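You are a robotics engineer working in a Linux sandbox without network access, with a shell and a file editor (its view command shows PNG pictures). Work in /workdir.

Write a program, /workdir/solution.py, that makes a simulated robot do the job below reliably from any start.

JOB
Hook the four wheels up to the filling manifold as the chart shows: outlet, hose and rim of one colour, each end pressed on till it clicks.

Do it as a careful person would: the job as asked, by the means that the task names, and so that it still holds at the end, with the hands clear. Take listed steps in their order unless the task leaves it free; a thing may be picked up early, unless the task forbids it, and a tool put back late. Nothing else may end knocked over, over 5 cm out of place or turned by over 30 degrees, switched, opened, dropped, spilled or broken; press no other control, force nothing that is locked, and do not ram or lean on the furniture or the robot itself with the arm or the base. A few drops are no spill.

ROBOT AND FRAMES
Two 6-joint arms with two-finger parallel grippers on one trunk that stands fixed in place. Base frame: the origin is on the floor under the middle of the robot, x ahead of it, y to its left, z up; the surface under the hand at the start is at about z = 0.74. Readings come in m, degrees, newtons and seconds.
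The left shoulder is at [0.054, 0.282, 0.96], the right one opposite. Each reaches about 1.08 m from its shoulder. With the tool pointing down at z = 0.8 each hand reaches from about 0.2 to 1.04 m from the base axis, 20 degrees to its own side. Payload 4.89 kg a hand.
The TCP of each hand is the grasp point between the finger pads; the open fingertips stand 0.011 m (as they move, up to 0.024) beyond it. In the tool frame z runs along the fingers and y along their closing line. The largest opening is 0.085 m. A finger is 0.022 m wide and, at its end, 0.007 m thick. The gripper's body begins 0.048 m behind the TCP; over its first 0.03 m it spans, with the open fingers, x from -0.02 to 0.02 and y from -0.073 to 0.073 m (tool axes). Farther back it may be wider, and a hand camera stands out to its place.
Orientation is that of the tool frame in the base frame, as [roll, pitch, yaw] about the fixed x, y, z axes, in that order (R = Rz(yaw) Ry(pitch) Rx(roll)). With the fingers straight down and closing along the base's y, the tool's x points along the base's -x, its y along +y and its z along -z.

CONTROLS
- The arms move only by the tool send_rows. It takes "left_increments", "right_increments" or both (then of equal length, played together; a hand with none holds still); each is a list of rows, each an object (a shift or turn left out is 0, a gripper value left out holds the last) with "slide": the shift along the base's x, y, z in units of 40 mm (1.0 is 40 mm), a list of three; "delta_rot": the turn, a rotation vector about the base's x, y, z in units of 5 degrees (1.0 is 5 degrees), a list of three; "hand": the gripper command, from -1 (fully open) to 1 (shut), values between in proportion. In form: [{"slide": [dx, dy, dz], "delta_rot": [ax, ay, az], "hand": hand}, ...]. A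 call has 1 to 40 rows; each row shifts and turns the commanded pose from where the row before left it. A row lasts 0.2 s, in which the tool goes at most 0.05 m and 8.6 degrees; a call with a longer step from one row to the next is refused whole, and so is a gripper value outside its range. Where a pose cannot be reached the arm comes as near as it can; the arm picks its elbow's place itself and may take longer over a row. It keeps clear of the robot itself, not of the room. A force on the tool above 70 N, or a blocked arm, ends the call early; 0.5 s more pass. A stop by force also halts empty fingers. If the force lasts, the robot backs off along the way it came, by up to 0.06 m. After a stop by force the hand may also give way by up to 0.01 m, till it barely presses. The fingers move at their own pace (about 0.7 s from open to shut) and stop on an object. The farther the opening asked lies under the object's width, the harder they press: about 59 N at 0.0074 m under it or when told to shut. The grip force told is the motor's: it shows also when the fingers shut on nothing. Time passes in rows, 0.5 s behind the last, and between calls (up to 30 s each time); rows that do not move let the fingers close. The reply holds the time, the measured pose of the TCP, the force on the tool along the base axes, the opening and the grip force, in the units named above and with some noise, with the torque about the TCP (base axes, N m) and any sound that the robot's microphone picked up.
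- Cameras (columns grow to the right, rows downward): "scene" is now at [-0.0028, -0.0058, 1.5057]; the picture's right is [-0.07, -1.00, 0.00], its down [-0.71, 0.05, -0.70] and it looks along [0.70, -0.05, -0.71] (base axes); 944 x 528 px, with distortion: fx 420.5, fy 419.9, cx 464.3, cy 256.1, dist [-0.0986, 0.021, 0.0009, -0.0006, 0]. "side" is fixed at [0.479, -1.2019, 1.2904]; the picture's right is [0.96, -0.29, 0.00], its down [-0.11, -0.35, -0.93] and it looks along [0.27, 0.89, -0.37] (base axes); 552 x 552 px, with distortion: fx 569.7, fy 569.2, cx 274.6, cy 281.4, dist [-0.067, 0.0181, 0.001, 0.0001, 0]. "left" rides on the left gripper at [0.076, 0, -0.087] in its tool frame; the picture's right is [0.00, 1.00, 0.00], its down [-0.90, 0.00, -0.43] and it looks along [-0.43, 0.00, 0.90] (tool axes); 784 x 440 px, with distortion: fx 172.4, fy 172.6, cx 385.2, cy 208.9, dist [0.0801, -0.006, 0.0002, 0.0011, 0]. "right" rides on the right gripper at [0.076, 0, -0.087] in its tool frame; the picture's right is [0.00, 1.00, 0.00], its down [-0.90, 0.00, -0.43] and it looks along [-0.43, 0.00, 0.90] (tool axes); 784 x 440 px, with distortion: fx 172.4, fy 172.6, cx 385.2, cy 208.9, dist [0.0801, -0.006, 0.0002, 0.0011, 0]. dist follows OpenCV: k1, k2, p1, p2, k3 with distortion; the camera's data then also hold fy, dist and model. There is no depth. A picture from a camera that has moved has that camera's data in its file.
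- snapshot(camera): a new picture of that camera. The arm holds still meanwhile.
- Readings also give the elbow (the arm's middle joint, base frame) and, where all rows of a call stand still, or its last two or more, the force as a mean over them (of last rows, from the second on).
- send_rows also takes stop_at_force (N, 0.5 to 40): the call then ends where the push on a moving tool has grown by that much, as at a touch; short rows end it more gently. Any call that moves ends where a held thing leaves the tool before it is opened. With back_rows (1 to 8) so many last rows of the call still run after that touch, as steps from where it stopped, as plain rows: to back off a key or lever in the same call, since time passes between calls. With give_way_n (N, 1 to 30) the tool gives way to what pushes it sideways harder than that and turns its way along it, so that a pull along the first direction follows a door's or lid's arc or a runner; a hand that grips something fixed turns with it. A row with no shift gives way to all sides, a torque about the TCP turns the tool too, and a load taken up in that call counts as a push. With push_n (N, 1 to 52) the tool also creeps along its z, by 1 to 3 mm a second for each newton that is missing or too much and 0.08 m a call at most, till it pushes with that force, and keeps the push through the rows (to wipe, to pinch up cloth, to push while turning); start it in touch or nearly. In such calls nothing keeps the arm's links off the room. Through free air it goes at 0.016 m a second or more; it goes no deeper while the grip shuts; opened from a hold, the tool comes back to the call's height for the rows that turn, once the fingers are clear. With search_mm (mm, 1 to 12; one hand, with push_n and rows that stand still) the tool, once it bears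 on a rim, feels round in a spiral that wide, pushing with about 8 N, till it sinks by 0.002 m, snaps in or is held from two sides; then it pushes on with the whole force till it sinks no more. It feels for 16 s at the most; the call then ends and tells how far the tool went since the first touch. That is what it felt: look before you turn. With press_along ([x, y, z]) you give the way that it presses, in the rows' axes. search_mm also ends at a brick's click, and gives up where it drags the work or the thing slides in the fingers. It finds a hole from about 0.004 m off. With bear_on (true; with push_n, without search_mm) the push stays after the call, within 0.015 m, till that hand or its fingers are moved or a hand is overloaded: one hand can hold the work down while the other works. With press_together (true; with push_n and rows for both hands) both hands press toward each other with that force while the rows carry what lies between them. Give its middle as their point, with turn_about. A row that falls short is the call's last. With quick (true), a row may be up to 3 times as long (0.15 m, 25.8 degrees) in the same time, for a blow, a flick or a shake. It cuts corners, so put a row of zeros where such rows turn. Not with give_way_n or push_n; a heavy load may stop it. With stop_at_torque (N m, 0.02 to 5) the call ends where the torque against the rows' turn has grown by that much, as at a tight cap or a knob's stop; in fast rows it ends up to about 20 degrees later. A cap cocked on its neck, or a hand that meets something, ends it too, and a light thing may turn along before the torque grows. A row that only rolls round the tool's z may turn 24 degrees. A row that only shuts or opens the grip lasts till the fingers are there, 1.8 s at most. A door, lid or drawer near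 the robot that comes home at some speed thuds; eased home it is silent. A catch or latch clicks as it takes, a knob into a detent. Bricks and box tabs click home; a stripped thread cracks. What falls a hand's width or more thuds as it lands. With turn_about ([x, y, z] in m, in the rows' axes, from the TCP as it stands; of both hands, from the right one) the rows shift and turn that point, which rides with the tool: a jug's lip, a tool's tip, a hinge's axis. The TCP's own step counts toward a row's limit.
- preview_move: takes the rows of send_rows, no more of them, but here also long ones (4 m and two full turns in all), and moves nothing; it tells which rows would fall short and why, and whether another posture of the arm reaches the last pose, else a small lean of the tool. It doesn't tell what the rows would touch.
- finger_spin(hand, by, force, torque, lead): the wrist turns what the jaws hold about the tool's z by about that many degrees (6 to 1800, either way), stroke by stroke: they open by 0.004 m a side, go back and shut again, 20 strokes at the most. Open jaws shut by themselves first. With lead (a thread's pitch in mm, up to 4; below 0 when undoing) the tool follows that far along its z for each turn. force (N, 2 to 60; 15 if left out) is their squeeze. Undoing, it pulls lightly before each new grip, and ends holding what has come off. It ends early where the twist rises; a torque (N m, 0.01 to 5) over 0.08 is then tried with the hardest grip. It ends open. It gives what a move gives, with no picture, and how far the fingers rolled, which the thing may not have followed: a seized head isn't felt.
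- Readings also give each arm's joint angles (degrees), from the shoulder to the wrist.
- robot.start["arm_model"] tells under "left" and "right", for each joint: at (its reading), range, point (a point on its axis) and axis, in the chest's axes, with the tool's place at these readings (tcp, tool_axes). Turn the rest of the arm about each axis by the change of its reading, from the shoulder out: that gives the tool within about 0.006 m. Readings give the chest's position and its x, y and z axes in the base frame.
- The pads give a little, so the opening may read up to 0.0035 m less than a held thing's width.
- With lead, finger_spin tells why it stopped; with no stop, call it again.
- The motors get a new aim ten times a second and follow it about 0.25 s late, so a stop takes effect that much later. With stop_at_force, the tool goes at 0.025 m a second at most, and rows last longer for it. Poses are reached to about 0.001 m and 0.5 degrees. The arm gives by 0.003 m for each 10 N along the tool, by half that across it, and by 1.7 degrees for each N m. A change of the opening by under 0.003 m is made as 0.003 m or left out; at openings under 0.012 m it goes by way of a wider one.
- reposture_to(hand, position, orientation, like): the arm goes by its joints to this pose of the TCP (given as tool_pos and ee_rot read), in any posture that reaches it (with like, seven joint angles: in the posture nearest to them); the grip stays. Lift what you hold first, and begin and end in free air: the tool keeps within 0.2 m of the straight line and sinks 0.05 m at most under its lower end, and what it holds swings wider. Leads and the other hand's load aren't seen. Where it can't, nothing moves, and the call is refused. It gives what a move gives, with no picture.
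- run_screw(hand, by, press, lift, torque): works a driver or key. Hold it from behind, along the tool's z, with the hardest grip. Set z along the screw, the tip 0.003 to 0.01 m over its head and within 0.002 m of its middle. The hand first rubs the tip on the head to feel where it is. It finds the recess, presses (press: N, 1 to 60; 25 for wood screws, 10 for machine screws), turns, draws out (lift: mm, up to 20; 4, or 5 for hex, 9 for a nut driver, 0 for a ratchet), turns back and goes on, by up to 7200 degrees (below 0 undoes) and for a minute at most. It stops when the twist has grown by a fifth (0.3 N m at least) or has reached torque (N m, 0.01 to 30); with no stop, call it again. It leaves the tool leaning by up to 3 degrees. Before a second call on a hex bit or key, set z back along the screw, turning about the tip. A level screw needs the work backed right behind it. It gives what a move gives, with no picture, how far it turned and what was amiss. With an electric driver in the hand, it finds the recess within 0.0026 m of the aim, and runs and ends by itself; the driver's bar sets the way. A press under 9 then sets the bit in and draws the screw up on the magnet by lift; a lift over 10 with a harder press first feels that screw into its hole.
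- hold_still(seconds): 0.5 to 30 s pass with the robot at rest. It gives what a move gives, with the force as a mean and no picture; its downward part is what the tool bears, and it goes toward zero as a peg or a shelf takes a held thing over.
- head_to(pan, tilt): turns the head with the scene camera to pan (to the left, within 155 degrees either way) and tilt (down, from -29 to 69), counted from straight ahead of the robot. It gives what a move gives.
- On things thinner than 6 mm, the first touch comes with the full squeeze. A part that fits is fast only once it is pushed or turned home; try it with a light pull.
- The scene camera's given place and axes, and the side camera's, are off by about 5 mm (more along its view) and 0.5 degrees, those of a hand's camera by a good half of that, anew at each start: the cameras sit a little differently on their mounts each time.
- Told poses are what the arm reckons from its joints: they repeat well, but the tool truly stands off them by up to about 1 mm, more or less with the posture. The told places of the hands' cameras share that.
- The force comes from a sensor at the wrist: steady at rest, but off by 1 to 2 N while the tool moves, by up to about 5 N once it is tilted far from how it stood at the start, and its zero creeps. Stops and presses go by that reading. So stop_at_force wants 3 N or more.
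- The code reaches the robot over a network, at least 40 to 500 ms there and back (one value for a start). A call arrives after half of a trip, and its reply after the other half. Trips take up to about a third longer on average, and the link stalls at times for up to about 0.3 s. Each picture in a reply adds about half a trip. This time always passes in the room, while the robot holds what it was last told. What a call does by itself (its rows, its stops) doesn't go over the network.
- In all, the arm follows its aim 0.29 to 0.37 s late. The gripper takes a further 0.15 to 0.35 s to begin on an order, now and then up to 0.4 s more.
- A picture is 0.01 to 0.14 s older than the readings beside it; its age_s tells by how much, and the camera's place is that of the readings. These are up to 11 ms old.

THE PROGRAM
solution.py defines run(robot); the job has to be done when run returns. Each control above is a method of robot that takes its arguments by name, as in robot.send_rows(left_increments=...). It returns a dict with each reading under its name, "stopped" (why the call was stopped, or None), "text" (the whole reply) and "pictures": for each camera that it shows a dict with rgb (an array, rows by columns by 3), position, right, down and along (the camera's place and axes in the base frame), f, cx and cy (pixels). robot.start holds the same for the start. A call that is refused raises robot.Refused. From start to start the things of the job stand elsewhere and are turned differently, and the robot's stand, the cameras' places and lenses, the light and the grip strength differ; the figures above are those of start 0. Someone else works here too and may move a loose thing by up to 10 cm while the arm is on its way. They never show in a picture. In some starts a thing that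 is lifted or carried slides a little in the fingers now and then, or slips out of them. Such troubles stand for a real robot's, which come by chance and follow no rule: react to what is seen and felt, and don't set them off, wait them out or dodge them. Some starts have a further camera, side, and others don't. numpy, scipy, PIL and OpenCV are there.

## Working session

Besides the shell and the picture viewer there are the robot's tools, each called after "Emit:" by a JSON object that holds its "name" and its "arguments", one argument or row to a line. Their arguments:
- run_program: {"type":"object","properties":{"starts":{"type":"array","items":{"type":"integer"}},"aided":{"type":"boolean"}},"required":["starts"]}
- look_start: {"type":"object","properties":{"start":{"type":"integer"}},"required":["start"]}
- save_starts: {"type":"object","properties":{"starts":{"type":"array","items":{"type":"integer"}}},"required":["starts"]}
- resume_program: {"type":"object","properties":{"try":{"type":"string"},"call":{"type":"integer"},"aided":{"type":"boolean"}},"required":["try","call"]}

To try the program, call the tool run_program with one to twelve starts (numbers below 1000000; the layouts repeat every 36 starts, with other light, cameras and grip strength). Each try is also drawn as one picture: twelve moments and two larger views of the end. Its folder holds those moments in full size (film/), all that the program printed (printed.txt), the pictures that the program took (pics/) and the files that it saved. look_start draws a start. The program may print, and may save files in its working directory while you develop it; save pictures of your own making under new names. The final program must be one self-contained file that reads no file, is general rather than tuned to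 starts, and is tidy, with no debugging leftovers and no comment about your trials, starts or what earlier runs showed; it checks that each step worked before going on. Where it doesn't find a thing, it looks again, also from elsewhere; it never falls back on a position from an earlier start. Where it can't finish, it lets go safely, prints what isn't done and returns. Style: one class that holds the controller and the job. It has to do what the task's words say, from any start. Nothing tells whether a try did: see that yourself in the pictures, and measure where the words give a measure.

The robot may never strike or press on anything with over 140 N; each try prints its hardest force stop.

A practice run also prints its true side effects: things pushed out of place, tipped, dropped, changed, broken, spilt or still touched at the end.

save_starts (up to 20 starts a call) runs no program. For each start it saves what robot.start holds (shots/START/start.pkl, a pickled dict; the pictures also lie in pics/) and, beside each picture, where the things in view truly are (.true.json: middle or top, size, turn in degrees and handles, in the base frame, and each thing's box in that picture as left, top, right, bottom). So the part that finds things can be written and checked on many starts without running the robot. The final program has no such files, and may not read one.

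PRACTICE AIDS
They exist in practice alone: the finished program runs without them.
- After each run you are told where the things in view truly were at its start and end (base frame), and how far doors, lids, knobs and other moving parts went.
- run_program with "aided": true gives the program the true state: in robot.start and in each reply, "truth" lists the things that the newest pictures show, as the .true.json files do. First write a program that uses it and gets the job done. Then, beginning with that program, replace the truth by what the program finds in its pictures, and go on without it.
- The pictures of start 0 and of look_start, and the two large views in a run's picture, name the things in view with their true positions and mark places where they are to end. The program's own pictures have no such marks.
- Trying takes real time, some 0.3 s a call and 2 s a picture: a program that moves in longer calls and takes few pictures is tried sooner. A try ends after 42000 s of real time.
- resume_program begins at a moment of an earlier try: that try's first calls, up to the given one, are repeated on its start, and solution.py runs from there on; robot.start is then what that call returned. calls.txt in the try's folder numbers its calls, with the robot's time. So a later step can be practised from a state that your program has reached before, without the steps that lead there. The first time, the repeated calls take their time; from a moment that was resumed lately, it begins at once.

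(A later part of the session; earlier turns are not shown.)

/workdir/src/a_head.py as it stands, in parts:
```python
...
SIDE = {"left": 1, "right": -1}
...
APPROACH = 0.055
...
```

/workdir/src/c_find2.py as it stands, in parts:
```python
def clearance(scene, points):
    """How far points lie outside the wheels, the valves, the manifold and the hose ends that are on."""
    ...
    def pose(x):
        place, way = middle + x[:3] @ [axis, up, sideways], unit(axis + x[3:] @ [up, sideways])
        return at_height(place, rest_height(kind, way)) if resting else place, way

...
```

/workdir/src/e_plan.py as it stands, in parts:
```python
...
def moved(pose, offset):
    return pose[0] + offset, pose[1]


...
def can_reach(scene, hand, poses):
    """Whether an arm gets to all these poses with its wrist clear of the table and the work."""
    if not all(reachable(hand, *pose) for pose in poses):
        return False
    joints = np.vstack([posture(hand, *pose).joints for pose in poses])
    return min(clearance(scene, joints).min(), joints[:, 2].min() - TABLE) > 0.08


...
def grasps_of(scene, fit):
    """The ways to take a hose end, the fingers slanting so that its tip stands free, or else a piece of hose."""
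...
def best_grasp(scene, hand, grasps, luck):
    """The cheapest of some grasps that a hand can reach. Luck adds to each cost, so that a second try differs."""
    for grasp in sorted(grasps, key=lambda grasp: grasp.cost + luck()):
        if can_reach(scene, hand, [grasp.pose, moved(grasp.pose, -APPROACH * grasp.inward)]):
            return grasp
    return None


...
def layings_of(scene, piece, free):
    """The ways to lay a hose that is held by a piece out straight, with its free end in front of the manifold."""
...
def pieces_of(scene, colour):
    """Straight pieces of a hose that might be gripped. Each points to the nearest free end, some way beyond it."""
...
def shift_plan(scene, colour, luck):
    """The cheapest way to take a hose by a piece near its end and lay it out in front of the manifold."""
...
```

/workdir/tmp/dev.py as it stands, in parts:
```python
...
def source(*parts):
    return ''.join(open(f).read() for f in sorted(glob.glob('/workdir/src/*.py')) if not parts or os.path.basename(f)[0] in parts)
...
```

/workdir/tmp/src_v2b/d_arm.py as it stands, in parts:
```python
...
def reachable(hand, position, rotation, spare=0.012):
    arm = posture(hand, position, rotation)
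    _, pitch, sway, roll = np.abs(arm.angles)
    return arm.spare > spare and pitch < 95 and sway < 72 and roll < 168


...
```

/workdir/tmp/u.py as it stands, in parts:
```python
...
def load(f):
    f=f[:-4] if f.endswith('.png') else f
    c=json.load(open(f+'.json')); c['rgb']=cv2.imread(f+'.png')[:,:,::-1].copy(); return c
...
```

```bash
cd /workdir && cat build.sh tmp/dev_tail.py tmp/dev_job.py tmp/harness.py tmp/lg.sh tmp/pp.py tmp/ed1.py; ls runs | tail -30
```

```text
#!/bin/sh
cd /workdir
if [ "$1" = final ]; then cat src/*.py > solution.py; else cat src/*.py tmp/dev_tail.py tmp/dev_job.py > solution.py; [ -n "$1" ] && echo "$1" >> solution.py; fi
python -c "exec(open('solution.py').read())"


import pickle as _pk, time as _tm
class _Proxy:
    def __init__(s, robot):
        s._r = robot; s.start = robot.start; s.Refused = robot.Refused
        s.truth = {}; s._f = open('calls.pkl', 'wb'); s._n = 0; s._save('start', {}, robot.start)
    def _save(s, name, kw, r):
        q = dict(r)
        if q.get('pictures'): q['pictures'] = {k: {a: b for a, b in p.items() if a != 'rgb'} for k, p in q['pictures'].items()}
        _pk.dump((name, kw, q), s._f); s._f.flush()
    def __getattr__(s, name):
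        def call(**kw):
            s._n += 1
            try:
                r = getattr(s._r, name)(**kw)
            except s.Refused as e:
                LOG('   #%d REFUSED' % s._n, name, e); s._save(name, kw, {'refused': str(e)}); raise
            s._save(name, kw, r)
            if 'truth' in r and name == 'snapshot': s.truth.update({t['name']: t for t in r['truth']})
            if name == 'snapshot': LOG('   #%d snap' % s._n, kw['camera'])
            else:
                known = ('time_s', 'left_', 'right_', 'chest', 'head', 'left joints', 'right joints', 'stopped')
                extra = [l[:110] for l in r['text'].split('\n') if l and not l.startswith(known)]
                for h in ('left', 'right'):
                    if h + '_increments' in kw:
                        LOG('   #%d' % s._n, h[0], 't%.0f' % r['time_s'], len(kw[h + '_increments']), {k: v for k, v in kw.items() if 'incr' not in k} or '', r[h + '_tool_pos'], 'F', r[h + '_force'], 'w', r[h + '_gripper_width'], (r['stopped'] or '')[:60], extra or '')
            return r
        return call
_logf = None
def LOG(*a):
    if _logf: print(*a, file=_logf, flush=True)
_run = run
def run(robot):
    global _logf
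    np.set_printoptions(precision=4, suppress=True, linewidth=200)
    _logf = open('log.txt', 'w'); t0 = _tm.time()
    try:
        _run(_Proxy(robot))
    finally:
        LOG('real', _tm.time() - t0, 'cpu', _tm.process_time())


def _brief(p):
    if not p: return None
    if not hasattr(p,'grasp'): return '%s %s %s RESEAT cost %.1f az %.0f'%(p.hand,p.fit.colour,p.fit.kind,p.cost,p.seating.azimuth)
    s='%s %s %s cost %.1f | grasp c%.1f slant %d open %.3f az %.0f at %s'%(p.hand,p.fit.colour,p.fit.kind,p.cost,p.grasp.cost,p.grasp.slant,getattr(p.grasp,'opening',0),facing(p.grasp.pose),p.fit.middle.round(2))
    if p.seating: return s+' | seat az %.0f c%.1f | hang %s land %s'%(p.seating.azimuth,p.seating.cost,len(p.lift)>1,p.landing[:2].round(2))
    return s+' beyond %.2f | hang %s to %s az %.0f'%(p.fit.beyond,len(p.lift)>1,p.goal[0].round(2),facing(p.goal))
def _fit(f): return f and '%s %s m%.2f'%(f.middle.round(4),f.axis.round(2),getattr(f,'misfit',0))
def _truth(job,colour,kind):
    t=getattr(job.robot,'truth',{}).get(colour+(' hose plug' if kind=='plug' else ' valve chuck'))
    return t and (t['centre'],t['tilt'])
def _centre(f,kind): return f.middle+f.axis*(0.0065 if kind=='plug' else 0.001)
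def _wrap(name,after):
    f=getattr(WheelHookUp,name)
    def g(self,*a,**k):
        if name not in('next_plan','find_hoses'): LOG(' >',name)
        r=f(self,*a,**k); after(self,r,*a); return r
    setattr(WheelHookUp,name,g)
def _wrapf(name,after):
    f=globals()[name]
    def g(*a,**k):
        t=_tm.process_time(); r=f(*a,**k); after(r,_tm.process_time()-t,*a); return r
    globals()[name]=g
def _side(job):
    if FILM: job.robot.snapshot(camera='side' if 'side' in job.robot.start['pictures'] else 'scene')
def _surveyed(job,r):
    LOG('SURVEY',r,'on',' '.join(c[0]+k[0] for c,k in sorted(job.scene.on)),{' '.join(k) if isinstance(k,tuple) else k:v for k,v in job.setbacks.items() if v})
    for (c,k),f in job.scene.ends.items(): LOG('    end',c,k,_fit(f),'centre',_centre(f,k).round(3),_truth(job,c,k))
    job._n=getattr(job,'_n',0)+1; _pk.dump(job.scene,open('scene%02d.pkl'%job._n,'wb')); _side(job)
def _lined(job,r,plan,held):
    LOG('LINED',_fit(held),'->',_fit(r),'socket',job.scene.sockets[plan.fit.colour,plan.fit.kind])
    if r:
        p,R=job.pose(plan.hand); LOG('    centre',(p+R@_centre(r,plan.fit.kind)).round(4),_truth(job,plan.fit.colour,plan.fit.kind))
    _side(job)
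FILM=False
_wrap('survey',_surveyed)
_wrapf('press_plan',lambda r,t,s,f,*a:LOG('    plan %.1fs'%t,f.colour,f.kind,_brief(r)))
_wrapf('shift_plan',lambda r,t,s,c,*a:LOG('    plan %.1fs'%t,c,'shift',_brief(r)))
_wrap('reseat',lambda j,r,*a:LOG('RESEATED',r))
_wrap('find_hoses',lambda j,r,*a:r or LOG('INCOMPLETE',len(a[0]),[c+' '+k for c in PAINT for k in FITTING if (c,k) not in j.scene.on and (c,k) not in j.scene.ends]))
_wrap('next_plan',lambda j,r:LOG('STEP',j._n if hasattr(j,'_n') else 0,_brief(r)))
_wrap('take',lambda j,r,p:(LOG('TAKE',_fit(r),j.width(p.hand)),_side(j)))
_wrap('carry',lambda j,r,*a:(LOG('CARRY',r),_side(j)))
_wrap('line_up',_lined)
_wrap('press_on',lambda j,r,*a:(LOG('PRESS',r,j.stuck or ''),_side(j)))
_wrap('leave',lambda j,r,*a:_side(j))
_wrap('withdraw',lambda j,r,*a:None)
_wrap('retrace',lambda j,r,*a:LOG('RETRACED'))
_wrap('give_back',lambda j,r,*a:LOG('GAVE BACK'))
_wrap('lay_anew',lambda j,r,*a:LOG('LAID'))
_wrap('put_on',lambda j,r,*a:LOG('DONE' if r else 'FAILED'))
_wrapf('refit',lambda r,t,v,s,f:LOG('NEAR',_fit(r),r and (1000*(r.middle-f.middle)).round(1)))
WheelHookUp.MOST_STEPS=1

def _run(robot):
    st = robot.start = dict(robot.start)
    st['pictures'] = {h: robot.snapshot(camera=h)['pictures'][h] for h in SIDE}
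    job = WheelHookUp(robot)
    if st['left_gripper_width'] < 0.03: hand, end, az, on = 'left', ('blue', 'plug'), -110, []
    elif st['right_tool_pos'][1] > -0.13: hand, end, az, on = 'right', ('blue', 'chuck'), 90, [('yellow', 'plug'), ('yellow', 'chuck')]
    else: hand, end, az, on = 'right', ('blue', 'chuck'), 90, [('yellow', 'plug'), ('yellow', 'chuck'), ('blue', 'plug')]
    job.pressed = set(on + [end]); job.stuck = {end: az}
    job.leave(Record(hand=hand, seating=Record(azimuth=az))); job.withdraw(hand); job.work()
#!/bin/sh
for r in "$@"; do echo "== $r"; grep -v '^   #' runs/$r/log.txt | grep -v '^    end\|^ >\|^    plan\|^NEAR [[]\|^TAKE [[]\|^CARRY True\|^LINED.*-> [[]\|^    centre\|^PRESS True *$\|^DONE' | cut -c1-210; done
import sys; sys.path.insert(0,'tmp')
from dev import *
exec(source())
ims=[]
for f in sorted(glob.glob(sys.argv[1]+'/scene*.pkl')):
    n=int(f[-6:-4])
    if len(sys.argv)>2 and str(n) not in sys.argv[2:]: continue
    s=pickle.load(open(f,'rb')); im=plan_picture(s,s.hoses,s.ends.values(),480)[60:,60:-60].copy(); cv2.putText(im,str(n),(5,20),0,0.7,(0,0,0),2); ims.append(im)
while len(ims)%3: ims.append(0*ims[0]+255)
cv2.imwrite('tmp/o.png',np.vstack([np.hstack(ims[i:i+3]) for i in range(0,len(ims),3)]))
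import re
def sub(path, old, new):
    s=open(path).read(); assert s.count(old)==1,(path,s.count(old),old[:60]); open(path,'w').write(s.replace(old,new))
def subdef(path, name, new, indent=''):
    s=open(path).read()
    m=re.search(r'^%sdef %s\(.*?(?=^%s(?:def |# ----|class |@|[A-Z_]+ = )|^def |\Z)'%(indent,name,indent), s, re.S|re.M); assert m,name
    gap='\n\n\n' if not indent else '\n\n'
    rest=s[m.end():]
    if indent and rest.startswith('def '): gap='\n\n\n'
    open(path,'w').write(s[:m.start()]+(new.strip('\n')+(gap if rest else '\n') if new else '')+rest)
009_start31
009_start6
010_start0
010_start1
011_start0
012_start0
012_start1
012_start17
012_start2
013_start17
014_start0
015_start2
016_start0
017_start2
018_start0
018_start12
018_start15
018_start17
018_start3
018_start31
018_start5
018_start6
019_start12
019_start17
019_start2
019_start24
019_start26
019_start30
019_start7
019_start9
```

```bash
cd /workdir && cat tmp/press.py; grep -n 'STEP\|PRESS' runs/019_start2/log.txt | cut -c1-200; python tmp/press.py runs/019_start* | cut -c1-220 | head -120
```

```text
import re,sys
for f in sys.argv[1:]:
    L=open(f+'/log.txt').read().split('\n'); step=''
    for i,l in enumerate(L):
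        if l.startswith('STEP'): step=' '.join(l.split()[2:5])
        if l.startswith(' > press_on'):
            out=[]; j=i+1; p0=None
            while not L[j].startswith('PRESS') and j<len(L)-1:
                m=re.search(r'\[([-\d.]+), ([-\d.]+), ([-\d.]+)\] F \[([-\d.]+), ([-\d.]+), ([-\d.]+)\]',L[j]); 
                if m and j>i+1:
                    v=list(map(float,m.groups())); p0=p0 or v
                    out.append('%s%.1f:%.0f%s'%('S' if 'search_mm' in L[j] else '',(v[2]-p0[2])*1000,v[5]-p0[5],'!' if 'snap' in L[j] else '')); last=v
                j+=1
            print(f[-8:],step,L[j][6:],'xy %.1f %.1f |'%((last[0]-p0[0])*1000,(last[1]-p0[1])*1000) if p0 else '',' '.join(out))
33:STEP 1 right yellow plug cost 4.4 | grasp c0.1 slant 45 open 0.036 az -85 at [0.69 0.38 0.75] | seat az 110 c0.0 | hang False land [0.71 0.13]
70:PRESS True 
107:STEP 2 left yellow hose cost 4.9 | grasp c1.7 slant 65 open 0.036 az -5 at [0.78 0.07 0.79] beyond 0.10 | hang False to [0.72 0.11 0.83] az -60
155:STEP 3 left yellow chuck cost 0.4 | grasp c0.0 slant 45 open 0.036 az -54 at [0.69 0.17 0.76] | seat az -90 c0.0 | hang False land [ 0.8  -0.03]
193:PRESS True 
230:STEP 4 right blue plug cost 6.0 | grasp c3.1 slant 65 open 0.027 az -90 at [ 0.73 -0.07  0.75] | seat az 100 c0.1 | hang True land [0.69 0.12]
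264:PRESS True 
298:STEP 5 right blue chuck cost 0.4 | grasp c0.0 slant 45 open 0.036 az -54 at [0.69 0.14 0.76] | seat az 100 c0.0 | hang False land [ 0.8  -0.08]
336:PRESS True 
372:STEP 6 right green chuck cost 2.7 | grasp c0.6 slant 45 open 0.036 az 104 at [ 0.68 -0.31  0.75] | seat az 110 c0.0 | hang False land [0.65 0.02]
421:STEP 7 right red plug cost 5.3 | grasp c0.1 slant 45 open 0.036 az -83 at [0.63 0.25 0.75] | seat az -50 c0.0 | hang True land [ 0.72 -0.35]
456:PRESS True 
488:STEP 8 right red chuck cost 2.9 | grasp c1.9 slant 55 open 0.036 az 43 at [ 0.79 -0.38  0.76] | seat az -10 c0.0 | hang False land [0.8  0.02]
527:PRESS True 
560:STEP 9 right green plug cost 5.5 | grasp c0.1 slant 45 open 0.036 az -79 at [0.62 0.17 0.75] | seat az 90 c0.0 | hang True land [0.68 0.24]
598:PRESS True {('green', 'plug'): 90}
641:STEP 10 None
677:STEP 11 None
713:STEP 12 None
749:STEP 13 None
785:STEP 14 None
821:STEP 15 None
_start12 left blue plug True  xy -1.1 -0.6 | 0.0:0 0.0:0 -12.0:-5 -12.0:3 -13.1:7 -13.8:11 -15.1:17 -15.9:21 -19.6:20! -19.7:26 -19.4:-5 -19.5:3
_start12 right blue chuck True  xy 0.3 0.2 | 0.0:0 0.1:-0 -6.9:7 -7.6:12 -8.4:15 -8.9:20 -13.3:16! -13.6:22 -13.7:27 -13.4:4 -13.4:0
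_start12 left yellow plug True  xy -0.7 -0.3 | 0.0:0 0.0:-0 -6.4:-1 -6.5:4 -6.8:9 -10.8:7 -11.1:13 -12.0:16 -12.6:22 -12.7:27 -16.1:26 -17.7:29! -17.5:-0 -17.4:0
_start12 left yellow chuck True  xy -0.4 0.1 | 0.0:0 0.0:0 -7.2:1 -7.3:5 -7.7:10 -8.3:13 -9.2:17 -11.9:18 -13.7:20! -13.7:26 -13.6:3 -13.6:1
_start12 left red plug True  xy -1.0 -2.5 | 0.0:0 0.0:0 -2.5:1 S-12.3:1 -11.2:-2 -11.3:5 -11.7:11 -12.3:16 -13.4:19 -16.8:18! -17.3:24 -17.3:30 -17.1:-1 -17.1:1
_start12 left red chuck True  xy -4.4 -2.1 | 0.0:0 0.1:0 -6.2:0 -6.3:8 -6.5:14 -6.7:18 -8.1:22 -8.2:30 -12.0:25! -10.7:-6 -11.6:0 -12.6:-2 -12.7:-0
_start12 right green chuck True  xy -1.4 0.6 | 0.0:0 0.1:-0 -5.7:-1 -5.8:7 -6.6:12 -7.7:17 -8.4:22 -9.2:26 -13.0:23! -12.7:-6 -13.1:2
_start12 left green plug True  xy -0.8 -0.5 | 0.0:0 0.0:0 -8.9:-1 -8.9:5 -9.0:10 -12.6:9 -12.8:13 -13.7:17 -13.9:21 -15.5:24 -15.7:27 -15.7:33 -15.9:38 -20.1:37! -19.5:7 -19.4:1 -19.3:-0
_start17 left blue plug True  xy 0.9 0.3 | 0.0:0 0.2:-0 -7.5:-0 -7.5:4 -7.6:10 -11.6:9 -11.8:14 -12.6:19 -12.7:24 -14.4:27 -14.5:34 -14.7:39 -18.7:37! -18.4:1 -18.3:-1 -18.3:-0 -18.1:3 -18.1:-2
_start17 right blue chuck True  xy -0.8 -0.3 | 0.0:0 0.0:0 -7.4:1 -7.5:6 -8.1:11 -8.8:14 -9.7:18 -13.7:16! -13.7:22 -13.7:27 -13.6:2 -13.5:1
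_start17 left yellow plug True  xy 0.9 -0.3 | 0.0:0 0.2:0 -7.0:0 -7.0:4 -9.5:7 -10.9:10 -11.8:15 -12.4:20 -14.7:20 -17.3:22! -17.3:27 -17.1:-0 -17.1:1
_start17 left yellow chuck True  xy -3.2 2.7 | 0.0:0 0.1:0 -4.2:0 S-6.3:-1 -5.6:0 -5.6:6 -6.1:11 -6.6:14 -7.1:20 -7.2:24 -8.1:27 -13.2:25! -13.0:-0 -13.0:-0 -13.0:2
_start17 right green chuck True  xy -1.7 -0.3 | 0.0:0 0.1:0 -5.8:-1 -5.9:6 -6.2:13 -6.5:18 -7.5:22 -8.6:27 -8.7:33 -12.8:30! -12.7:-3 -12.7:-0
_start17 left green plug True  xy 0.9 0.7 | 0.0:0 0.2:0 -8.2:1 -8.2:6 -8.5:11 -9.2:14 -13.0:13 -13.1:18 -13.6:22 -13.8:26 -15.2:29 -15.4:35 -15.7:40 -19.7:38! -19.2:5 -19.1:1 -19.0:3
_start17 left red chuck True  xy -3.8 -2.1 | 0.0:0 0.1:-0 -5.5:1 S-7.5:6 -7.3:6 -7.4:13 -8.5:18 -9.2:23 -13.5:21! -13.6:27 -13.4:-2 -13.4:-4 -13.5:2
_start17 left red plug True  xy 0.6 0.1 | 0.0:0 -0.1:-0 -11.8:1 -11.9:5 -12.3:10 -13.1:14 -14.5:18 -17.4:17! -18.3:22 -18.4:27 -18.2:2 -17.9:-0
9_start2 right yellow plug True  xy -0.9 0.7 | 0.0:0 0.1:-0 -8.0:-1 -7.9:6 -8.5:11 -12.0:9 -12.5:14 -13.4:19 -13.9:24 -14.8:28 -14.9:34 -19.2:31! -18.9:0 -18.6:-0
9_start2 left yellow chuck True  xy 0.7 0.6 | 0.0:0 0.1:-0 -7.2:0 -7.3:5 -7.8:9 -8.0:14 -8.4:19 -9.5:23 -10.3:26 -10.4:31 -14.8:29! -14.6:4 -14.6:-0 -14.6:0
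9_start2 right blue plug True  xy -2.1 1.8 | 0.0:0 0.0:-0 -9.5:-0 -9.5:6 -12.3:6 -13.3:11 -13.8:16 -15.3:21 -18.3:21! -19.0:-10 -19.0:0
9_start2 right blue chuck True  xy -3.8 2.2 | 0.0:0 0.0:0 -5.1:1 S-7.7:7 -7.1:7 -7.1:13 -7.2:19 -8.5:23 -9.2:27 -9.3:32 -13.5:30! -13.3:0 -13.3:-0
9_start2 right red plug True  xy -0.9 0.9 | 0.0:0 0.3:-0 -12.8:0 -12.9:5 -13.3:10 -13.8:13 -15.0:17 -17.6:17 -19.1:19! -19.1:23 -19.1:29 -18.9:4 -18.9:2
9_start2 right red chuck True  xy -1.6 0.4 | 0.0:0 0.1:-1 -5.4:-0 -5.5:3 -5.8:6 -6.2:11 -7.6:14 -7.7:17 -8.8:21 -11.5:21 -13.6:23! -13.8:29 -13.5:5 -13.5:3
9_start2 right green plug True {('green', 'plug'): 90} xy 3.2 -13.5 | 0.0:0 0.2:0 -3.0:2 S-16.8:2 -16.9:0 -17.1:6 -17.2:12 -17.3:18 -17.4:24 -19.4:24 -19.6:30 -19.7:37 -22.3:36 -21.3:2 -21.3:1
_start24 left yellow plug True  xy 0.9 0.4 | 0.0:0 0.0:-0 -11.9:-0 -11.9:5 -12.4:11 -13.3:15 -14.0:19 -18.4:18! -18.4:25 -18.2:-0 -18.2:-0 -18.2:-0
_start24 left yellow chuck True  xy -0.3 -0.6 | 0.0:0 0.1:-0 -6.0:1 -6.1:6 -6.3:12 -7.3:15 -8.3:19 -8.4:25 -12.8:22! -12.4:-1 -12.4:0
_start24 right blue chuck True  xy -8.3 -2.8 | 0.0:0 0.0:-0 -5.5:1 S-8.6:9 -8.2:7 -8.4:14 -8.5:18 -8.7:23 -12.0:22 -13.6:24! -13.7:30 -13.4:5 -13.3:0 -13.3:0
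_start24 left blue plug True  xy 0.3 -0.5 | 0.0:0 -0.1:0 -9.5:-1 -9.6:2 -9.7:7 -12.9:7 -13.2:12 -14.1:15 -14.2:19 -16.0:22 -16.1:27 -16.2:32 -20.1:32! -19.8:4 -19.8:1 -19.7:1
_start24 right green chuck True  xy -1.3 -1.5 | 0.0:0 0.0:0 -6.0:1 -6.1:7 -6.8:12 -7.3:17 -8.0:20 -9.1:25 -9.2:31 -13.4:29! -13.1:-3 -13.1:-0
_start24 left green plug True {('green', 'plug'): 0} xy 1.2 -0.3 | 0.0:0 0.0:-0 -8.1:0 -8.0:5 -8.2:10 -11.6:10 -12.3:13 -12.5:17 -13.3:22 -13.4:27 -13.4:33 -13.6:37 -13.8:42 -13.8:44 -14.2:49 -14.1:8 -13.8:3 -13.8:1
_start24 right red plug True {('red', 'plug'): -50} xy -1.0 1.3 | 0.0:0 0.2:-0 -8.9:1 -8.9:6 -9.4:10 -13.4:8 -13.5:12 -14.4:17 -14.5:22 -15.7:25 -15.9:30 -18.2:31 -21.3:32 -23.9:31 -23.6:5 -23.4:1 -23.4:-3
_start26 left yellow plug True  xy 1.2 -0.5 | 0.0:0 0.0:0 -8.4:0 -8.5:4 -8.7:9 -11.6:10 -12.1:14 -12.3:18 -13.7:20 -13.8:26 -17.8:24! -17.8:0 -17.8:0 -17.8:1
_start26 left yellow chuck True  xy 0.0 -1.1 | 0.0:0 0.0:-0 -2.7:1 S-6.8:1 -6.5:0 -6.6:5 -6.7:10 -7.3:15 -8.0:18 -9.1:22 -9.2:27 -12.7:26! -12.4:6 -12.2:1 -12.1:0
_start26 right blue chuck True  xy -9.6 6.1 | 0.0:0 0.0:0 -5.0:-1 S-9.1:8 -8.7:6 -8.7:10 -8.8:16 -9.6:20 -10.2:25 -10.3:31 -14.6:27! -14.3:2 -14.3:1
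_start26 right blue plug True  xy -1.8 -0.7 | 0.0:0 0.0:-0 -8.8:-1 -8.9:4 -9.7:9 -13.6:6 -14.2:12 -15.1:15 -16.1:19 -16.3:24 -20.0:22! -20.1:-1 -20.1:1
_start26 left red plug True  xy 1.1 -2.4 | 0.0:0 0.2:-0 -8.2:-1 -8.1:6 -8.3:10 -12.0:9 -12.5:15 -13.3:20 -14.2:23 -18.0:21! -18.1:27 -17.8:-0 -17.7:0
_start26 right red chuck True  xy 0.8 -0.4 | 0.0:0 0.1:-0 -5.1:1 S-8.3:2 -7.7:0 -7.8:4 -7.9:9 -8.0:14 -8.2:18 -9.3:21 -9.4:26 -12.4:26 -14.5:28! -14.2:6 -14.0:3 -14.0:-2
_start26 right green chuck True  xy -4.1 -1.1 | 0.0:0 0.1:-0 -4.2:0 S-6.1:-1 -5.7:0 -5.7:7 -5.8:14 -6.8:18 -8.4:22 -8.5:27 -12.1:27! -11.5:-6 -11.8:2
_start26 left green plug True  xy 0.2 -0.4 | 0.0:0 0.1:-0 -10.2:-2 -10.3:3 -11.7:7 -12.3:10 -13.0:13 -13.5:17 -14.1:20 -17.5:19! -18.7:22 -18.8:27 -18.6:5 -18.6:4 -18.5:-2
_start30 left blue plug True  xy 0.7 0.8 | 0.0:0 0.1:0 -8.7:0 -8.7:3 -8.8:10 -12.6:9 -13.1:13 -14.0:19 -14.7:24 -15.7:28 -15.7:34 -16.0:39 -19.8:38! -19.6:0 -19.5:1
_start30 right blue chuck True  xy -0.2 -0.1 | 0.0:0 0.1:0 -6.7:1 -6.7:6 -7.2:10 -7.5:14 -7.8:19 -9.1:22 -9.2:28 -9.5:33 -13.9:29! -13.6:3 -13.7:-1 -13.7:-0
_start30 left yellow chuck True  xy -2.6 0.5 | 0.0:0 0.1:-0 -5.6:0 S-6.4:-1 -6.2:-3 -6.3:3 -6.4:8 -6.5:14 -6.9:18 -8.5:22 -8.7:26 -8.7:32 -13.1:30! -13.0:0 -13.0:1 -13.0:-0
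_start30 right green chuck True  xy -10.7 4.1 | 0.0:0 0.0:-0 -5.5:2 S-6.7:9 -6.5:9 -6.5:14 -6.6:20 -8.0:25 -9.0:29 -9.1:36 -13.1:34! -11.6:-5 -12.3:-1 -12.8:2
_start30 left green plug True  xy 4.2 0.5 | 0.0:0 0.1:-0 -2.3:1 S-11.6:1 -10.9:1 -11.0:5 -11.1:10 -11.6:14 -12.5:17 -13.7:21 -17.0:19! -17.5:23 -17.6:28 -17.3:6 -17.1:2
_start30 left red plug True  xy 2.4 0.8 | 0.0:0 0.0:-0 -7.8:1 -7.8:7 -8.4:11 -11.8:10 -12.5:16 -13.0:20 -14.0:24 -14.1:29 -18.2:27! -18.0:0 -18.0:-0 -17.8:-3
_start30 left red chuck True  xy -5.3 -0.1 | 0.0:0 0.2:0 -5.7:0 S-8.9:8 -8.4:8 -9.0:13 -9.0:21 -12.5:19! -13.0:23 -13.1:30 -12.9:-0 -12.9:-0
9_start7 right yellow plug True  xy -0.5 0.7 | 0.0:0 0.0:0 -7.3:1 -7.3:7 -7.6:12 -11.6:9 -11.8:14 -12.5:19 -13.1:25 -13.2:30 -14.6:33 -18.5:32! -18.3:-0 -18.2:0 -18.4:0
9_start7 left yellow chuck True  xy -1.9 -2.9 | 0.0:0 0.1:0 -7.5:6 -8.2:10 -9.1:14 -9.8:19 -10.3:22 -10.5:29 -10.8:32 -11.5:37 -12.0:40 -12.8:45 -14.7:47! -14.9:3 -15.2:1 -15.3:0
9_start7 right blue plug True  xy -1.3 0.7 | 0.0:0 0.2:-0 -10.4:-4 -10.3:4 -12.0:6 -12.7:10 -13.6:14 -14.4:20 -17.4:19! -19.0:22 -19.0:29 -18.8:-0 -18.7:0
9_start7 right blue chuck True  xy -4.6 2.4 | 0.0:0 0.2:0 -5.1:1 S-7.2:8 -6.8:9 -6.9:13 -7.3:16 -7.8:20 -8.7:24 -12.8:22! -12.8:28 -12.6:3 -12.5:3 -12.5:-3
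9_start7 right green chuck True  xy -6.6 6.7 | 0.0:0 0.0:-0 -3.9:2 S-5.7:1 -5.2:1 -5.2:8 -5.3:15 -5.7:20 -7.0:24 -7.1:30 -12.0:26! -10.2:-6 -11.5:-2 -11.7:0 -11.7:2 -11.7:0
9_start7 left green plug True  xy -1.7 0.1 | 0.0:0 0.1:0 -6.8:-0 -6.8:5 -7.4:9 -11.2:8 -11.4:12 -12.3:15 -12.5:20 -13.9:23 -14.0:28 -14.2:32 -18.1:31! -17.9:5 -17.7:2 -17.7:0
9_start7 left red chuck True  xy -0.4 0.5 | 0.0:0 0.2:-0 -7.2:1 -7.2:7 -7.7:12 -8.7:17 -11.2:16 -11.5:23 -13.6:24! -13.3:-3 -13.3:2 -13.3:-1
9_start7 left red plug True  xy -0.5 -0.4 | 0.0:0 -0.1:0 -7.7:1 -7.8:6 -8.2:11 -11.6:10 -12.4:14 -12.6:18 -13.1:22 -14.4:25 -14.6:30 -18.8:29! -18.3:4 -18.2:0
9_start9 left blue plug True  xy -0.7 1.2 | 0.0:0 0.1:0 -7.1:-2 -6.4:6 -7.3:9 -11.1:7 -12.2:12 -12.8:17 -13.3:22 -14.7:26 -14.8:31 -18.7:29! -18.2:-6 -18.2:3 -18.1:3
9_start9 right blue chuck True  xy -0.7 -0.2 | 0.0:0 0.1:0 -6.2:1 -6.3:6 -7.0:10 -7.3:14 -8.6:18 -9.6:22 -9.7:27 -13.4:24! -13.2:3 -13.2:0 -13.2:0
9_start9 left yellow plug True  xy 0.1 2.3 | 0.0:0 -0.1:-0 -6.3:-0 -6.4:5 -7.4:8 -11.5:7 -12.0:11 -12.5:17 -13.0:21 -13.7:26 -18.1:24! -17.9:-4 -17.9:1 -17.9:2
9_start9 left yellow chuck True  xy -12.3 -1.6 | 0.0:0 0.2:0 -5.2:1 S-7.5:9 -7.1:8 -7.2:12 -7.3:18 -7.5:23 -9.2:26 -9.3:31 -9.4:36 -9.6:41 -13.8:39! -13.1:4 -13.1:1
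9_start9 right green chuck True  xy -4.5 1.2 | 0.0:0 0.2:-0 -4.1:1 S-7.3:1 -7.3:1 -7.3:7 -7.4:14 -7.9:18 -11.0:16! -12.3:21 -12.4:28 -12.1:-2 -12.1:-2 -12.1:0
9_start9 left green plug True  xy -1.4 1.7 | 0.0:0 0.1:-0 -4.0:1 S-7.5:1 -7.4:0 -7.4:6 -7.6:11 -11.0:10 -11.5:14 -12.1:18 -12.3:21 -15.4:21 -17.8:23! -17.9:28 -17.6:5 -17.5:1 -17.4:0
9_start9 left red chuck True  xy -5.9 5.7 | 0.0:0 0.1:0 -4.7:-0 S-6.6:4 -6.3:4 -6.3:11 -6.5:18 -7.7:22 -8.8:28 -8.9:34 -13.2:31! -12.2:-6 -12.7:1
9_start9 left red plug True  xy 0.2 1.4 | 0.0:0 0.2:0 -7.0:2 -7.0:7 -7.8:10 -11.4:8 -12.0:13 -12.5:17 -12.9:22 -14.3:25 -14.5:31 -18.3:30! -18.2:2 -18.1:0
```

```bash
cd /workdir && cp -r src tmp/src_v3 && cat tmp/c1.py && cat tmp/dev.py | head -80 && tmp/lg.sh 019_start30 019_start24 | sed 's/SURVEY True on/S/; s/{.*//'
```

```text
import sys; sys.path.insert(0,'tmp')
from dev import *
exec(source()); G=globals()
from itertools import combinations
for run in sys.argv[1:]:
  for f in sorted(glob.glob(run+'/scene*.pkl')):
    s=pickle.load(open(f,'rb'))
    for a,b in combinations(PAINT,2):
        if sum((c,k) in s.on for c in (a,b) for k in FITTING)>1: continue
        A,B=s.hoses[a],s.hoses[b]
        if not len(A) or not len(B): continue
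        d=A[:,None]-B; close=(np.hypot(d[...,0],d[...,1])<0.010)&(np.minimum(A[:,None,2],B[:,2])<TABLE+0.03)&(abs(d[...,2])<0.03)
        i,j=np.nonzero(close)
        if not len(i): continue
        P=A[i]; _,g=connected_components(np.linalg.norm(P[:,None]-P,axis=-1)<0.02,directed=False)
        print(f[9:-4],a,b,' | '.join('%s n%d d%.1f dz %.1f (%.0f %.0f)'%(P[g==k].mean(0)[:2].round(2),(g==k).sum(),1000*np.hypot(*d[i,j][g==k][:,:2].T).min(),1000*d[i,j][g==k][:,2].mean(),1000*(A[i][g==k][:,2].mean()-TABLE),1000*(B[j][g==k][:,2].mean()-TABLE)) for k in range(g.max()+1)))
import pickle,glob,cv2,os,sys,time,numpy as np
np.set_printoptions(precision=4,suppress=True,linewidth=200)
def calls(run,images=True):
    out=[]; f=open(f'{run}/calls.pkl','rb')
    while True:
        try: out.append(pickle.load(f))
        except EOFError: break
    files=sorted(x for x in glob.glob(f'{run}/pics/*.png') if not os.path.basename(x).startswith('000'))
    k=0
    for name,kw,r in out:
        for cam,p in (r.get('pictures') or {}).items():
            if name=='start': fn=f'{run}/pics/000_{cam}.png'
            else: fn=files[k]; k+=1; assert cam in fn
            p['file']=fn
            if images and os.path.exists(fn): p['rgb']=cv2.imread(fn)[:,:,::-1].copy()
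    return out
def shots(run):
    """list of (camera, picture, last readings, truth)"""
    res=[]; last=None
    for i,(name,kw,r) in enumerate(calls(run)):
        if name!='snapshot' and 'refused' not in r: last=r
        for cam,p in (r.get('pictures') or {}).items():
            p['call']=i; res.append((cam,p,last,{t['name']:t for t in r.get('truth',[])}))
    return res
def source(*parts):
    return ''.join(open(f).read() for f in sorted(glob.glob('/workdir/src/*.py')) if not parts or os.path.basename(f)[0] in parts)
def views_of(run,G):
    """all hand views of a run with truth"""
    S=shots(run); H=[s for s in S if s[0] in ('left','right')]; C={}
    for h in ('left','right'):
        own=[s for s in H if s[0]==h]; p,r=own[0][1],own[0][2]
        C[h]=(G['camera_mount']([s[1] for s in own[:4] if s[2][h+'_gripper_width']>0.084]),G['tool_rotation'](p).T@(p['position']-r[h+'_tool_pos']))
    V=[]
    for h,p,r,T in H:
        v=G['make_view'](p,*C[h],r[h+'_gripper_width']); v.truth=T; v.hand=h; v.rgb=p['rgb']; v.call=p['call']; v.opening=r[h+'_gripper_width']; V.append(v)
    return V
def scene_of(V,G):
    R=G['Record']; W={c:G['find_wheel'](V,c) for c in G['PAINT']}; m=G['find_manifold'](V,W)
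    s=R(wheels=W,manifold=m,on=set(),sockets={},ends={},hoses={})
    for c in W: s.sockets[c,'plug']=m.outlets[c]; s.sockets[c,'chuck']=G['find_valve'](V,c,W[c])
    return s
BGR={'red':(0,0,255),'yellow':(0,200,230),'green':(0,170,0),'blue':(255,100,0)}
def plan_picture(scene,clouds,fits,sc=600):
    im=np.full((int(0.95*sc),int(1.4*sc),3),255,np.uint8)
    top=lambda p:(int((0.7-p[1])*sc),int((1.2-p[0])*sc)); side=lambda p:(int((0.7-p[1])*sc),int((0.93-(p[2]-0.74))*sc))
    for c,w in scene.wheels.items(): cv2.circle(im,top(w),int(0.081*sc),(160,160,160),1)
    for (c,k),p in scene.sockets.items(): cv2.circle(im,top(p),4,BGR[c],1)
    for c,P in clouds.items():
        for p in P:
            for f in (top,side): cv2.circle(im,f(p),1,BGR[c],-1)
    for f in fits:
        for g in (top,side): cv2.arrowedLine(im,g(f.middle-0.02*f.axis),g(f.middle+0.035*f.axis),(0,0,0) if f.kind=='plug' else (255,0,255),1,tipLength=0.3)
    return im
def fit_picture(G,views,fits,size=170,half=0.05):
    rows=[]
    for f in fits:
        row=[]
        for v in views:
            uv=G['project'](v,f.middle)[0]; r=max(8,half*172/max((f.middle-v.place)@v.axes[2],0.03)*1.2); k=size/2/r
            A=np.array([[k,0,size/2-k*uv[0]],[0,k,size/2-k*uv[1]]]); im=cv2.warpAffine(v.rgb[:,:,::-1].copy(),A,(size,size),flags=cv2.INTER_CUBIC)
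            for pts,_ in G['fitting_solids'](f.colour,f.kind,f.middle,f.axis):
                q=G['project'](v,pts)@A[:,:2].T+A[:,2]
                cv2.polylines(im,[cv2.convexHull(np.clip(q,-2000,2000).round().astype(np.int32))],True,(255,0,255),1)
            cv2.putText(im,'%s %.2f'%(f.kind,f.misfit),(2,12),0,0.4,(0,0,0),1); row.append(im)
        rows.append(np.hstack(row))
    return np.vstack(rows)
def load_survey(f,G,count=None):
    P,M,s,T=pickle.load(open(f if '/' in f else 'tmp/sv/%s.pkl'%f,'rb')); V=[]
    for h,p in P[:count]:
        rgb=cv2.imread(p['file'])[:,:,::-1].copy(); v=G['make_view'](dict(p,rgb=rgb),*M[h],0.085); v.rgb=rgb; v.hand=h; V.append(v)
    return V,s,T
def tname(c,k): return c+(' hose plug' if k=='plug' else ' valve chuck')
== 019_start30
S  
STEP 1 right green hose cost 5.7 | grasp c0.4 slant 90 open 0.036 az -140 at [0.75 0.03 0.78] beyond 0.10 | hang False to [0.67 0.18 0.77] az -90
LAID
S  
STEP 2 left blue plug cost 4.1 | grasp c3.0 slant 65 open 0.027 az -84 at [ 0.72 -0.07  0.75] | seat az -90 c0.3 | hang False land [ 0.74 -0.24]
S bp 
STEP 3 right blue chuck cost 0.5 | grasp c0.0 slant 45 open 0.036 az 65 at [ 0.74 -0.24  0.76] | seat az 90 c0.0 | hang False land [ 0.8  -0.03]
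S bc bp 
STEP 4 left yellow chuck cost 2.1 | grasp c0.5 slant 45 open 0.036 az 97 at [0.74 0.1  0.75] | seat az -100 c0.0 | hang False land [ 0.72 -0.06]
S bc bp yc 
STEP 5 right green chuck cost 2.2 | grasp c1.1 slant 45 open 0.036 az 94 at [ 0.68 -0.22  0.75] | seat az 110 c0.0 | hang False land [0.68 0.08]
S bc bp gc yc 
STEP 6 left green plug cost 1.1 | grasp c0.1 slant 45 open 0.036 az -61 at [0.68 0.09 0.75] | seat az 0 c0.0 | hang False land [ 0.83 -0.27]
S bc bp gc gp yc 
STEP 7 left red plug cost 3.5 | grasp c0.1 slant 45 open 0.036 az -90 at [0.68 0.25 0.75] | seat az -110 c0.0 | hang False land [ 0.65 -0.15]
S bc bp gc gp rp yc 
STEP 8 left red chuck cost 2.5 | grasp c2.0 slant 45 open 0.036 az 94 at [ 0.64 -0.19  0.75] | seat az -90 c0.0 | hang False land [0.8  0.07]
S bc bp gc gp rc rp yc 
STEP 9 left yellow hose cost 12.9 | grasp c3.0 slant 90 open 0.036 az -50 at [0.84 0.14 0.77] beyond 0.22 | hang False to [0.83 0.05 0.91] az 36
TAKE None 0.036
LAID
S bc bp gc gp rc rp yc 
STEP 10 left yellow hose cost 6.5 | grasp c2.3 slant 65 open 0.036 az -56 at [0.84 0.14 0.77] beyond 0.06 | hang False to [0.73 0.2  0.79] az -36
TAKE None 0.0365
LAID
S bc bp gc gp rc rp yc 
STEP 11 None
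S bc bp gc gp rc rp yc 
STEP 12 None
S bc bp gc gp rc rp yc 
STEP 13 None
S bc bp gc gp rc rp yc 
STEP 14 None
S bc bp gc gp rc rp yc 
STEP 15 None
S bc bp gc gp rc rp yc 
STEP 16 None
real 1781.917555809021 cpu 140.031855896
== 019_start24
S  
STEP 1 left red hose cost 13.6 | grasp c5.2 slant 90 open 0.027 az -81 at [0.68 0.31 0.74] beyond 0.10 | hang True to [0.67 0.3  0.78] az -90
LAID
INCOMPLETE 8 ['green plug', 'blue plug']
INCOMPLETE 14 ['green plug', 'blue plug']
S  
STEP 2 left yellow plug cost 5.6 | grasp c0.4 slant 45 open 0.036 az -92 at [0.7  0.38 0.75] | seat az -120 c0.0 | hang True land [ 0.67 -0.16]
INCOMPLETE 8 ['blue plug']
INCOMPLETE 14 ['blue plug']
S yp 
STEP 3 left yellow chuck cost 0.4 | grasp c0.0 slant 45 open 0.036 az 72 at [ 0.66 -0.19  0.76] | seat az -100 c0.0 | hang False land [0.8  0.03]
INCOMPLETE 8 ['blue plug']
INCOMPLETE 14 ['blue plug']
S yc yp 
STEP 4 right blue chuck cost 5.9 | grasp c0.6 slant 45 open 0.036 az 98 at [ 0.73 -0.39  0.75] | seat az 90 c0.0 | hang True land [ 0.71 -0.  ]
S bc yc yp 
STEP 5 left blue plug cost 2.2 | grasp c1.9 slant 55 open 0.036 az 5 at [0.77 0.06 0.77] | seat az 10 c0.0 | hang False land [ 0.91 -0.1 ]
S bc bp yc yp 
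STEP 6 right green chuck cost 3.6 | grasp c2.1 slant 45 open 0.036 az 85 at [ 0.65 -0.37  0.75] | seat az 110 c0.0 | hang False land [0.68 0.02]
S bc bp gc yc yp 
STEP 7 left green hose cost 6.5 | grasp c1.4 slant 65 open 0.036 az -78 at [ 0.68 -0.02  0.75] beyond 0.10 | hang False to [0.7  0.01 0.77] az -66
LAID
S bc bp gc yc yp 
STEP 8 left green plug cost 7.5 | grasp c6.4 slant 45 open 0.036 az -70 at [0.66 0.09 0.75] | seat az 0 c0.0 | hang False land [ 0.82 -0.26]
PRESS True 
S bc bp gc gp yc yp 
STEP 9 right green plug RESEAT cost 1.3 az 120
RESEATED True
S bc bp gc gp yc yp 
STEP 10 right red plug cost 6.7 | grasp c0.6 slant 55 open 0.036 az -70 at [0.7  0.14 0.75] | seat az -50 c0.0 | hang True land [ 0.72 -0.3 ]
PRESS True 
S bc bp gc gp rp yc yp 
STEP 11 left red plug RESEAT cost 0.5 az -120
RESEATED True
S bc bp gc gp rp yc yp 
STEP 12 right red hose cost 6.0 | grasp c0.6 slant 90 open 0.036 az 15 at [ 0.84 -0.15  0.82] beyond 0.14 | hang False to [ 0.72 -0.18  0.77] az 72
CARRY False
RETRACED
LAID
S bc bp gc gp rp yc yp 
STEP 13 left red hose cost 15.4 | grasp c3.5 slant 65 open 0.036 az 129 at [ 0.85 -0.    0.93] beyond 0.34 | hang False to [0.78 0.16 0.9 ] az -78
CARRY False
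RETRACED
LAID
S bc bp gc gp rp yc yp 
STEP 14 left red hose cost 15.1 | grasp c3.4 slant 65 open 0.036 az 131 at [ 0.85 -0.    0.93] beyond 0.34 | hang False to [0.77 0.15 0.9 ] az -72
CARRY False
RETRACED
LAID
S bc bp gc gp rp yc yp 
STEP 15 left red hose cost 16.7 | grasp c3.9 slant 65 open 0.036 az 130 at [ 0.85 -0.    0.93] beyond 0.34 | hang False to [0.78 0.16 0.9 ] az -78
CARRY False
RETRACED
LAID
S bc bp gc gp rp yc yp 
STEP 16 left red hose cost 13.0 | grasp c4.6 slant 90 open 0.036 az 45 at [ 0.88 -0.11  0.82] beyond 0.18 | hang False to [ 0.73 -0.14  0.78] az 72
TAKE None 0.036
LAID
S bc bp gc gp rp yc yp 
STEP 17 right red hose cost 16.3 | grasp c3.1 slant 65 open 0.036 az 125 at [0.85 0.   0.93] beyond 0.34 | hang False to [0.77 0.15 0.9 ] az -72
CARRY False
RETRACED
LAID
S bc bp gc gp rp yc yp 
STEP 18 left red hose cost 12.6 | grasp c3.0 slant 90 open 0.027 az 69 at [ 0.89 -0.07  0.91] beyond 0.26 | hang False to [0.75 0.22 0.84] az -72
CARRY False
RETRACED
LAID
S bc bp gc gp rp yc yp 
real 3887.534192085266 cpu 225.414932827
```

```bash
cd /workdir && python tmp/pp.py runs/019_start30 1 3 4 5 6 7
```

```text
(no output)
```

View /workdir/tmp/o.png

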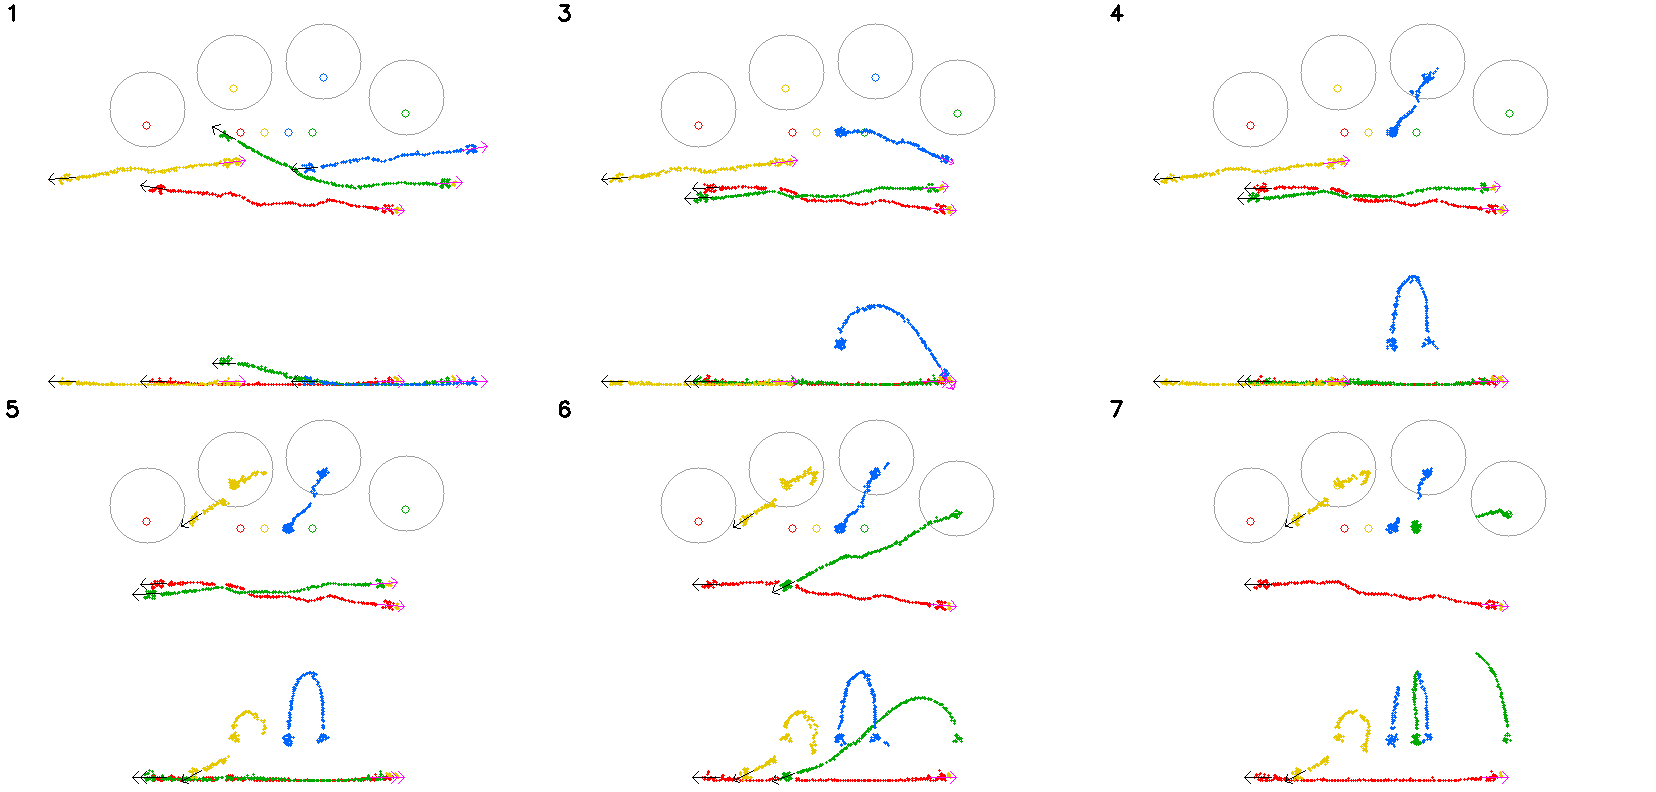

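```bash
cd /workdir && cat > tmp/d1.py <<'E'
import sys; sys.path.insert(0,'tmp')
from dev import *
exec(source()); G=globals()
s=pickle.load(open('runs/019_start30/scene05.pkl','rb'))
f=s.ends['yellow','plug']; print(f, clearance(s,f.middle))
gs=grasps_of(s,f); print(len(gs))
for g in sorted(gs,key=lambda g:g.cost)[:10]: print(g.slant,g.opening,round(g.cost,1),g.inward,g.pose[1][:,2],[can_reach(s,h,[g.pose,moved(g.pose,-APPROACH*g.inward)]) for h in SIDE],[reachable(h,*g.pose) for h in SIDE])
ps=pieces_of(s,'yellow'); print(len(ps))
for p in ps:
    gs=grasps_of(s,p); print(p.beyond,p.middle,p.axis,len(gs),[bool(best_grasp(s,h,gs,lambda:0)) for h in SIDE],len(layings_of(s,p,p.middle)))
print(shift_plan(s,'yellow',lambda:0))
E
python tmp/d1.py; grep -n 'plan.*yellow' runs/019_start30/log.txt | head -20; ls runs/019_start30/ runs/019_start30/film
```

```text
namespace(colour='yellow', kind='plug', middle=array([0.8201, 0.1697, 0.7564]), axis=array([-0.4987,  0.761 , -0.4149]), misfit=np.float64(0.2564857673717909)) 0.021666221452999943
0
1
0.18000000000000002 [0.8173 0.1723 0.7556] [-0.818   0.5656  0.1049] 0 [False, False] 18
None
81:    plan 0.4s yellow chuck left yellow chuck cost 4.5 | grasp c0.5 slant 45 open 0.036 az 96 at [0.74 0.1  0.75] | seat az -100 c0.0 | hang False land [ 0.72 -0.06]
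82:    plan 1.1s yellow plug left yellow plug cost 4.5 | grasp c0.1 slant 45 open 0.036 az -85 at [0.7  0.44 0.75] | seat az -110 c0.0 | hang True land [ 0.71 -0.18]
228:    plan 0.4s yellow chuck left yellow chuck cost 2.1 | grasp c0.5 slant 45 open 0.036 az 97 at [0.74 0.1  0.75] | seat az -100 c0.0 | hang False land [ 0.72 -0.06]
229:    plan 0.9s yellow plug left yellow plug cost 4.6 | grasp c0.1 slant 45 open 0.036 az -85 at [0.7  0.44 0.75] | seat az -110 c0.0 | hang True land [ 0.71 -0.18]
303:    plan 0.1s yellow plug None
304:    plan 0.1s yellow shift None
380:    plan 0.1s yellow plug None
449:    plan 0.1s yellow plug None
450:    plan 0.0s yellow shift None
520:    plan 0.1s yellow plug None
588:    plan 0.2s yellow plug None
589:    plan 0.5s yellow shift left yellow hose cost 12.9 | grasp c3.0 slant 90 open 0.036 az -50 at [0.84 0.14 0.77] beyond 0.22 | hang False to [0.83 0.05 0.91] az 36
632:    plan 0.1s yellow plug None
633:    plan 1.0s yellow shift left yellow hose cost 6.5 | grasp c2.3 slant 65 open 0.036 az -56 at [0.84 0.14 0.77] beyond 0.06 | hang False to [0.73 0.2  0.79] az -36
670:    plan 0.2s yellow plug None
671:    plan 0.1s yellow shift None
694:    plan 0.2s yellow plug None
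695:    plan 0.0s yellow shift None
718:    plan 0.2s yellow plug None
719:    plan 0.1s yellow shift None
runs/019_start30/:
calls.pkl
calls.txt
film
film.png
log.txt
pics
printed.txt
scene01.pkl
scene02.pkl
scene03.pkl
scene04.pkl
scene05.pkl
scene06.pkl
scene07.pkl
scene08.pkl
scene09.pkl
scene10.pkl
scene11.pkl
scene12.pkl
scene13.pkl
scene14.pkl
scene15.pkl
scene16.pkl
solution.py

runs/019_start30/film:
00_0s.png
01_46s.png
02_93s.png
03_134s.png
04_193s.png
05_254s.png
06_369s.png
07_472s.png
08_663s.png
09_822s.png
10_1073s.png
11_1135s.png
```

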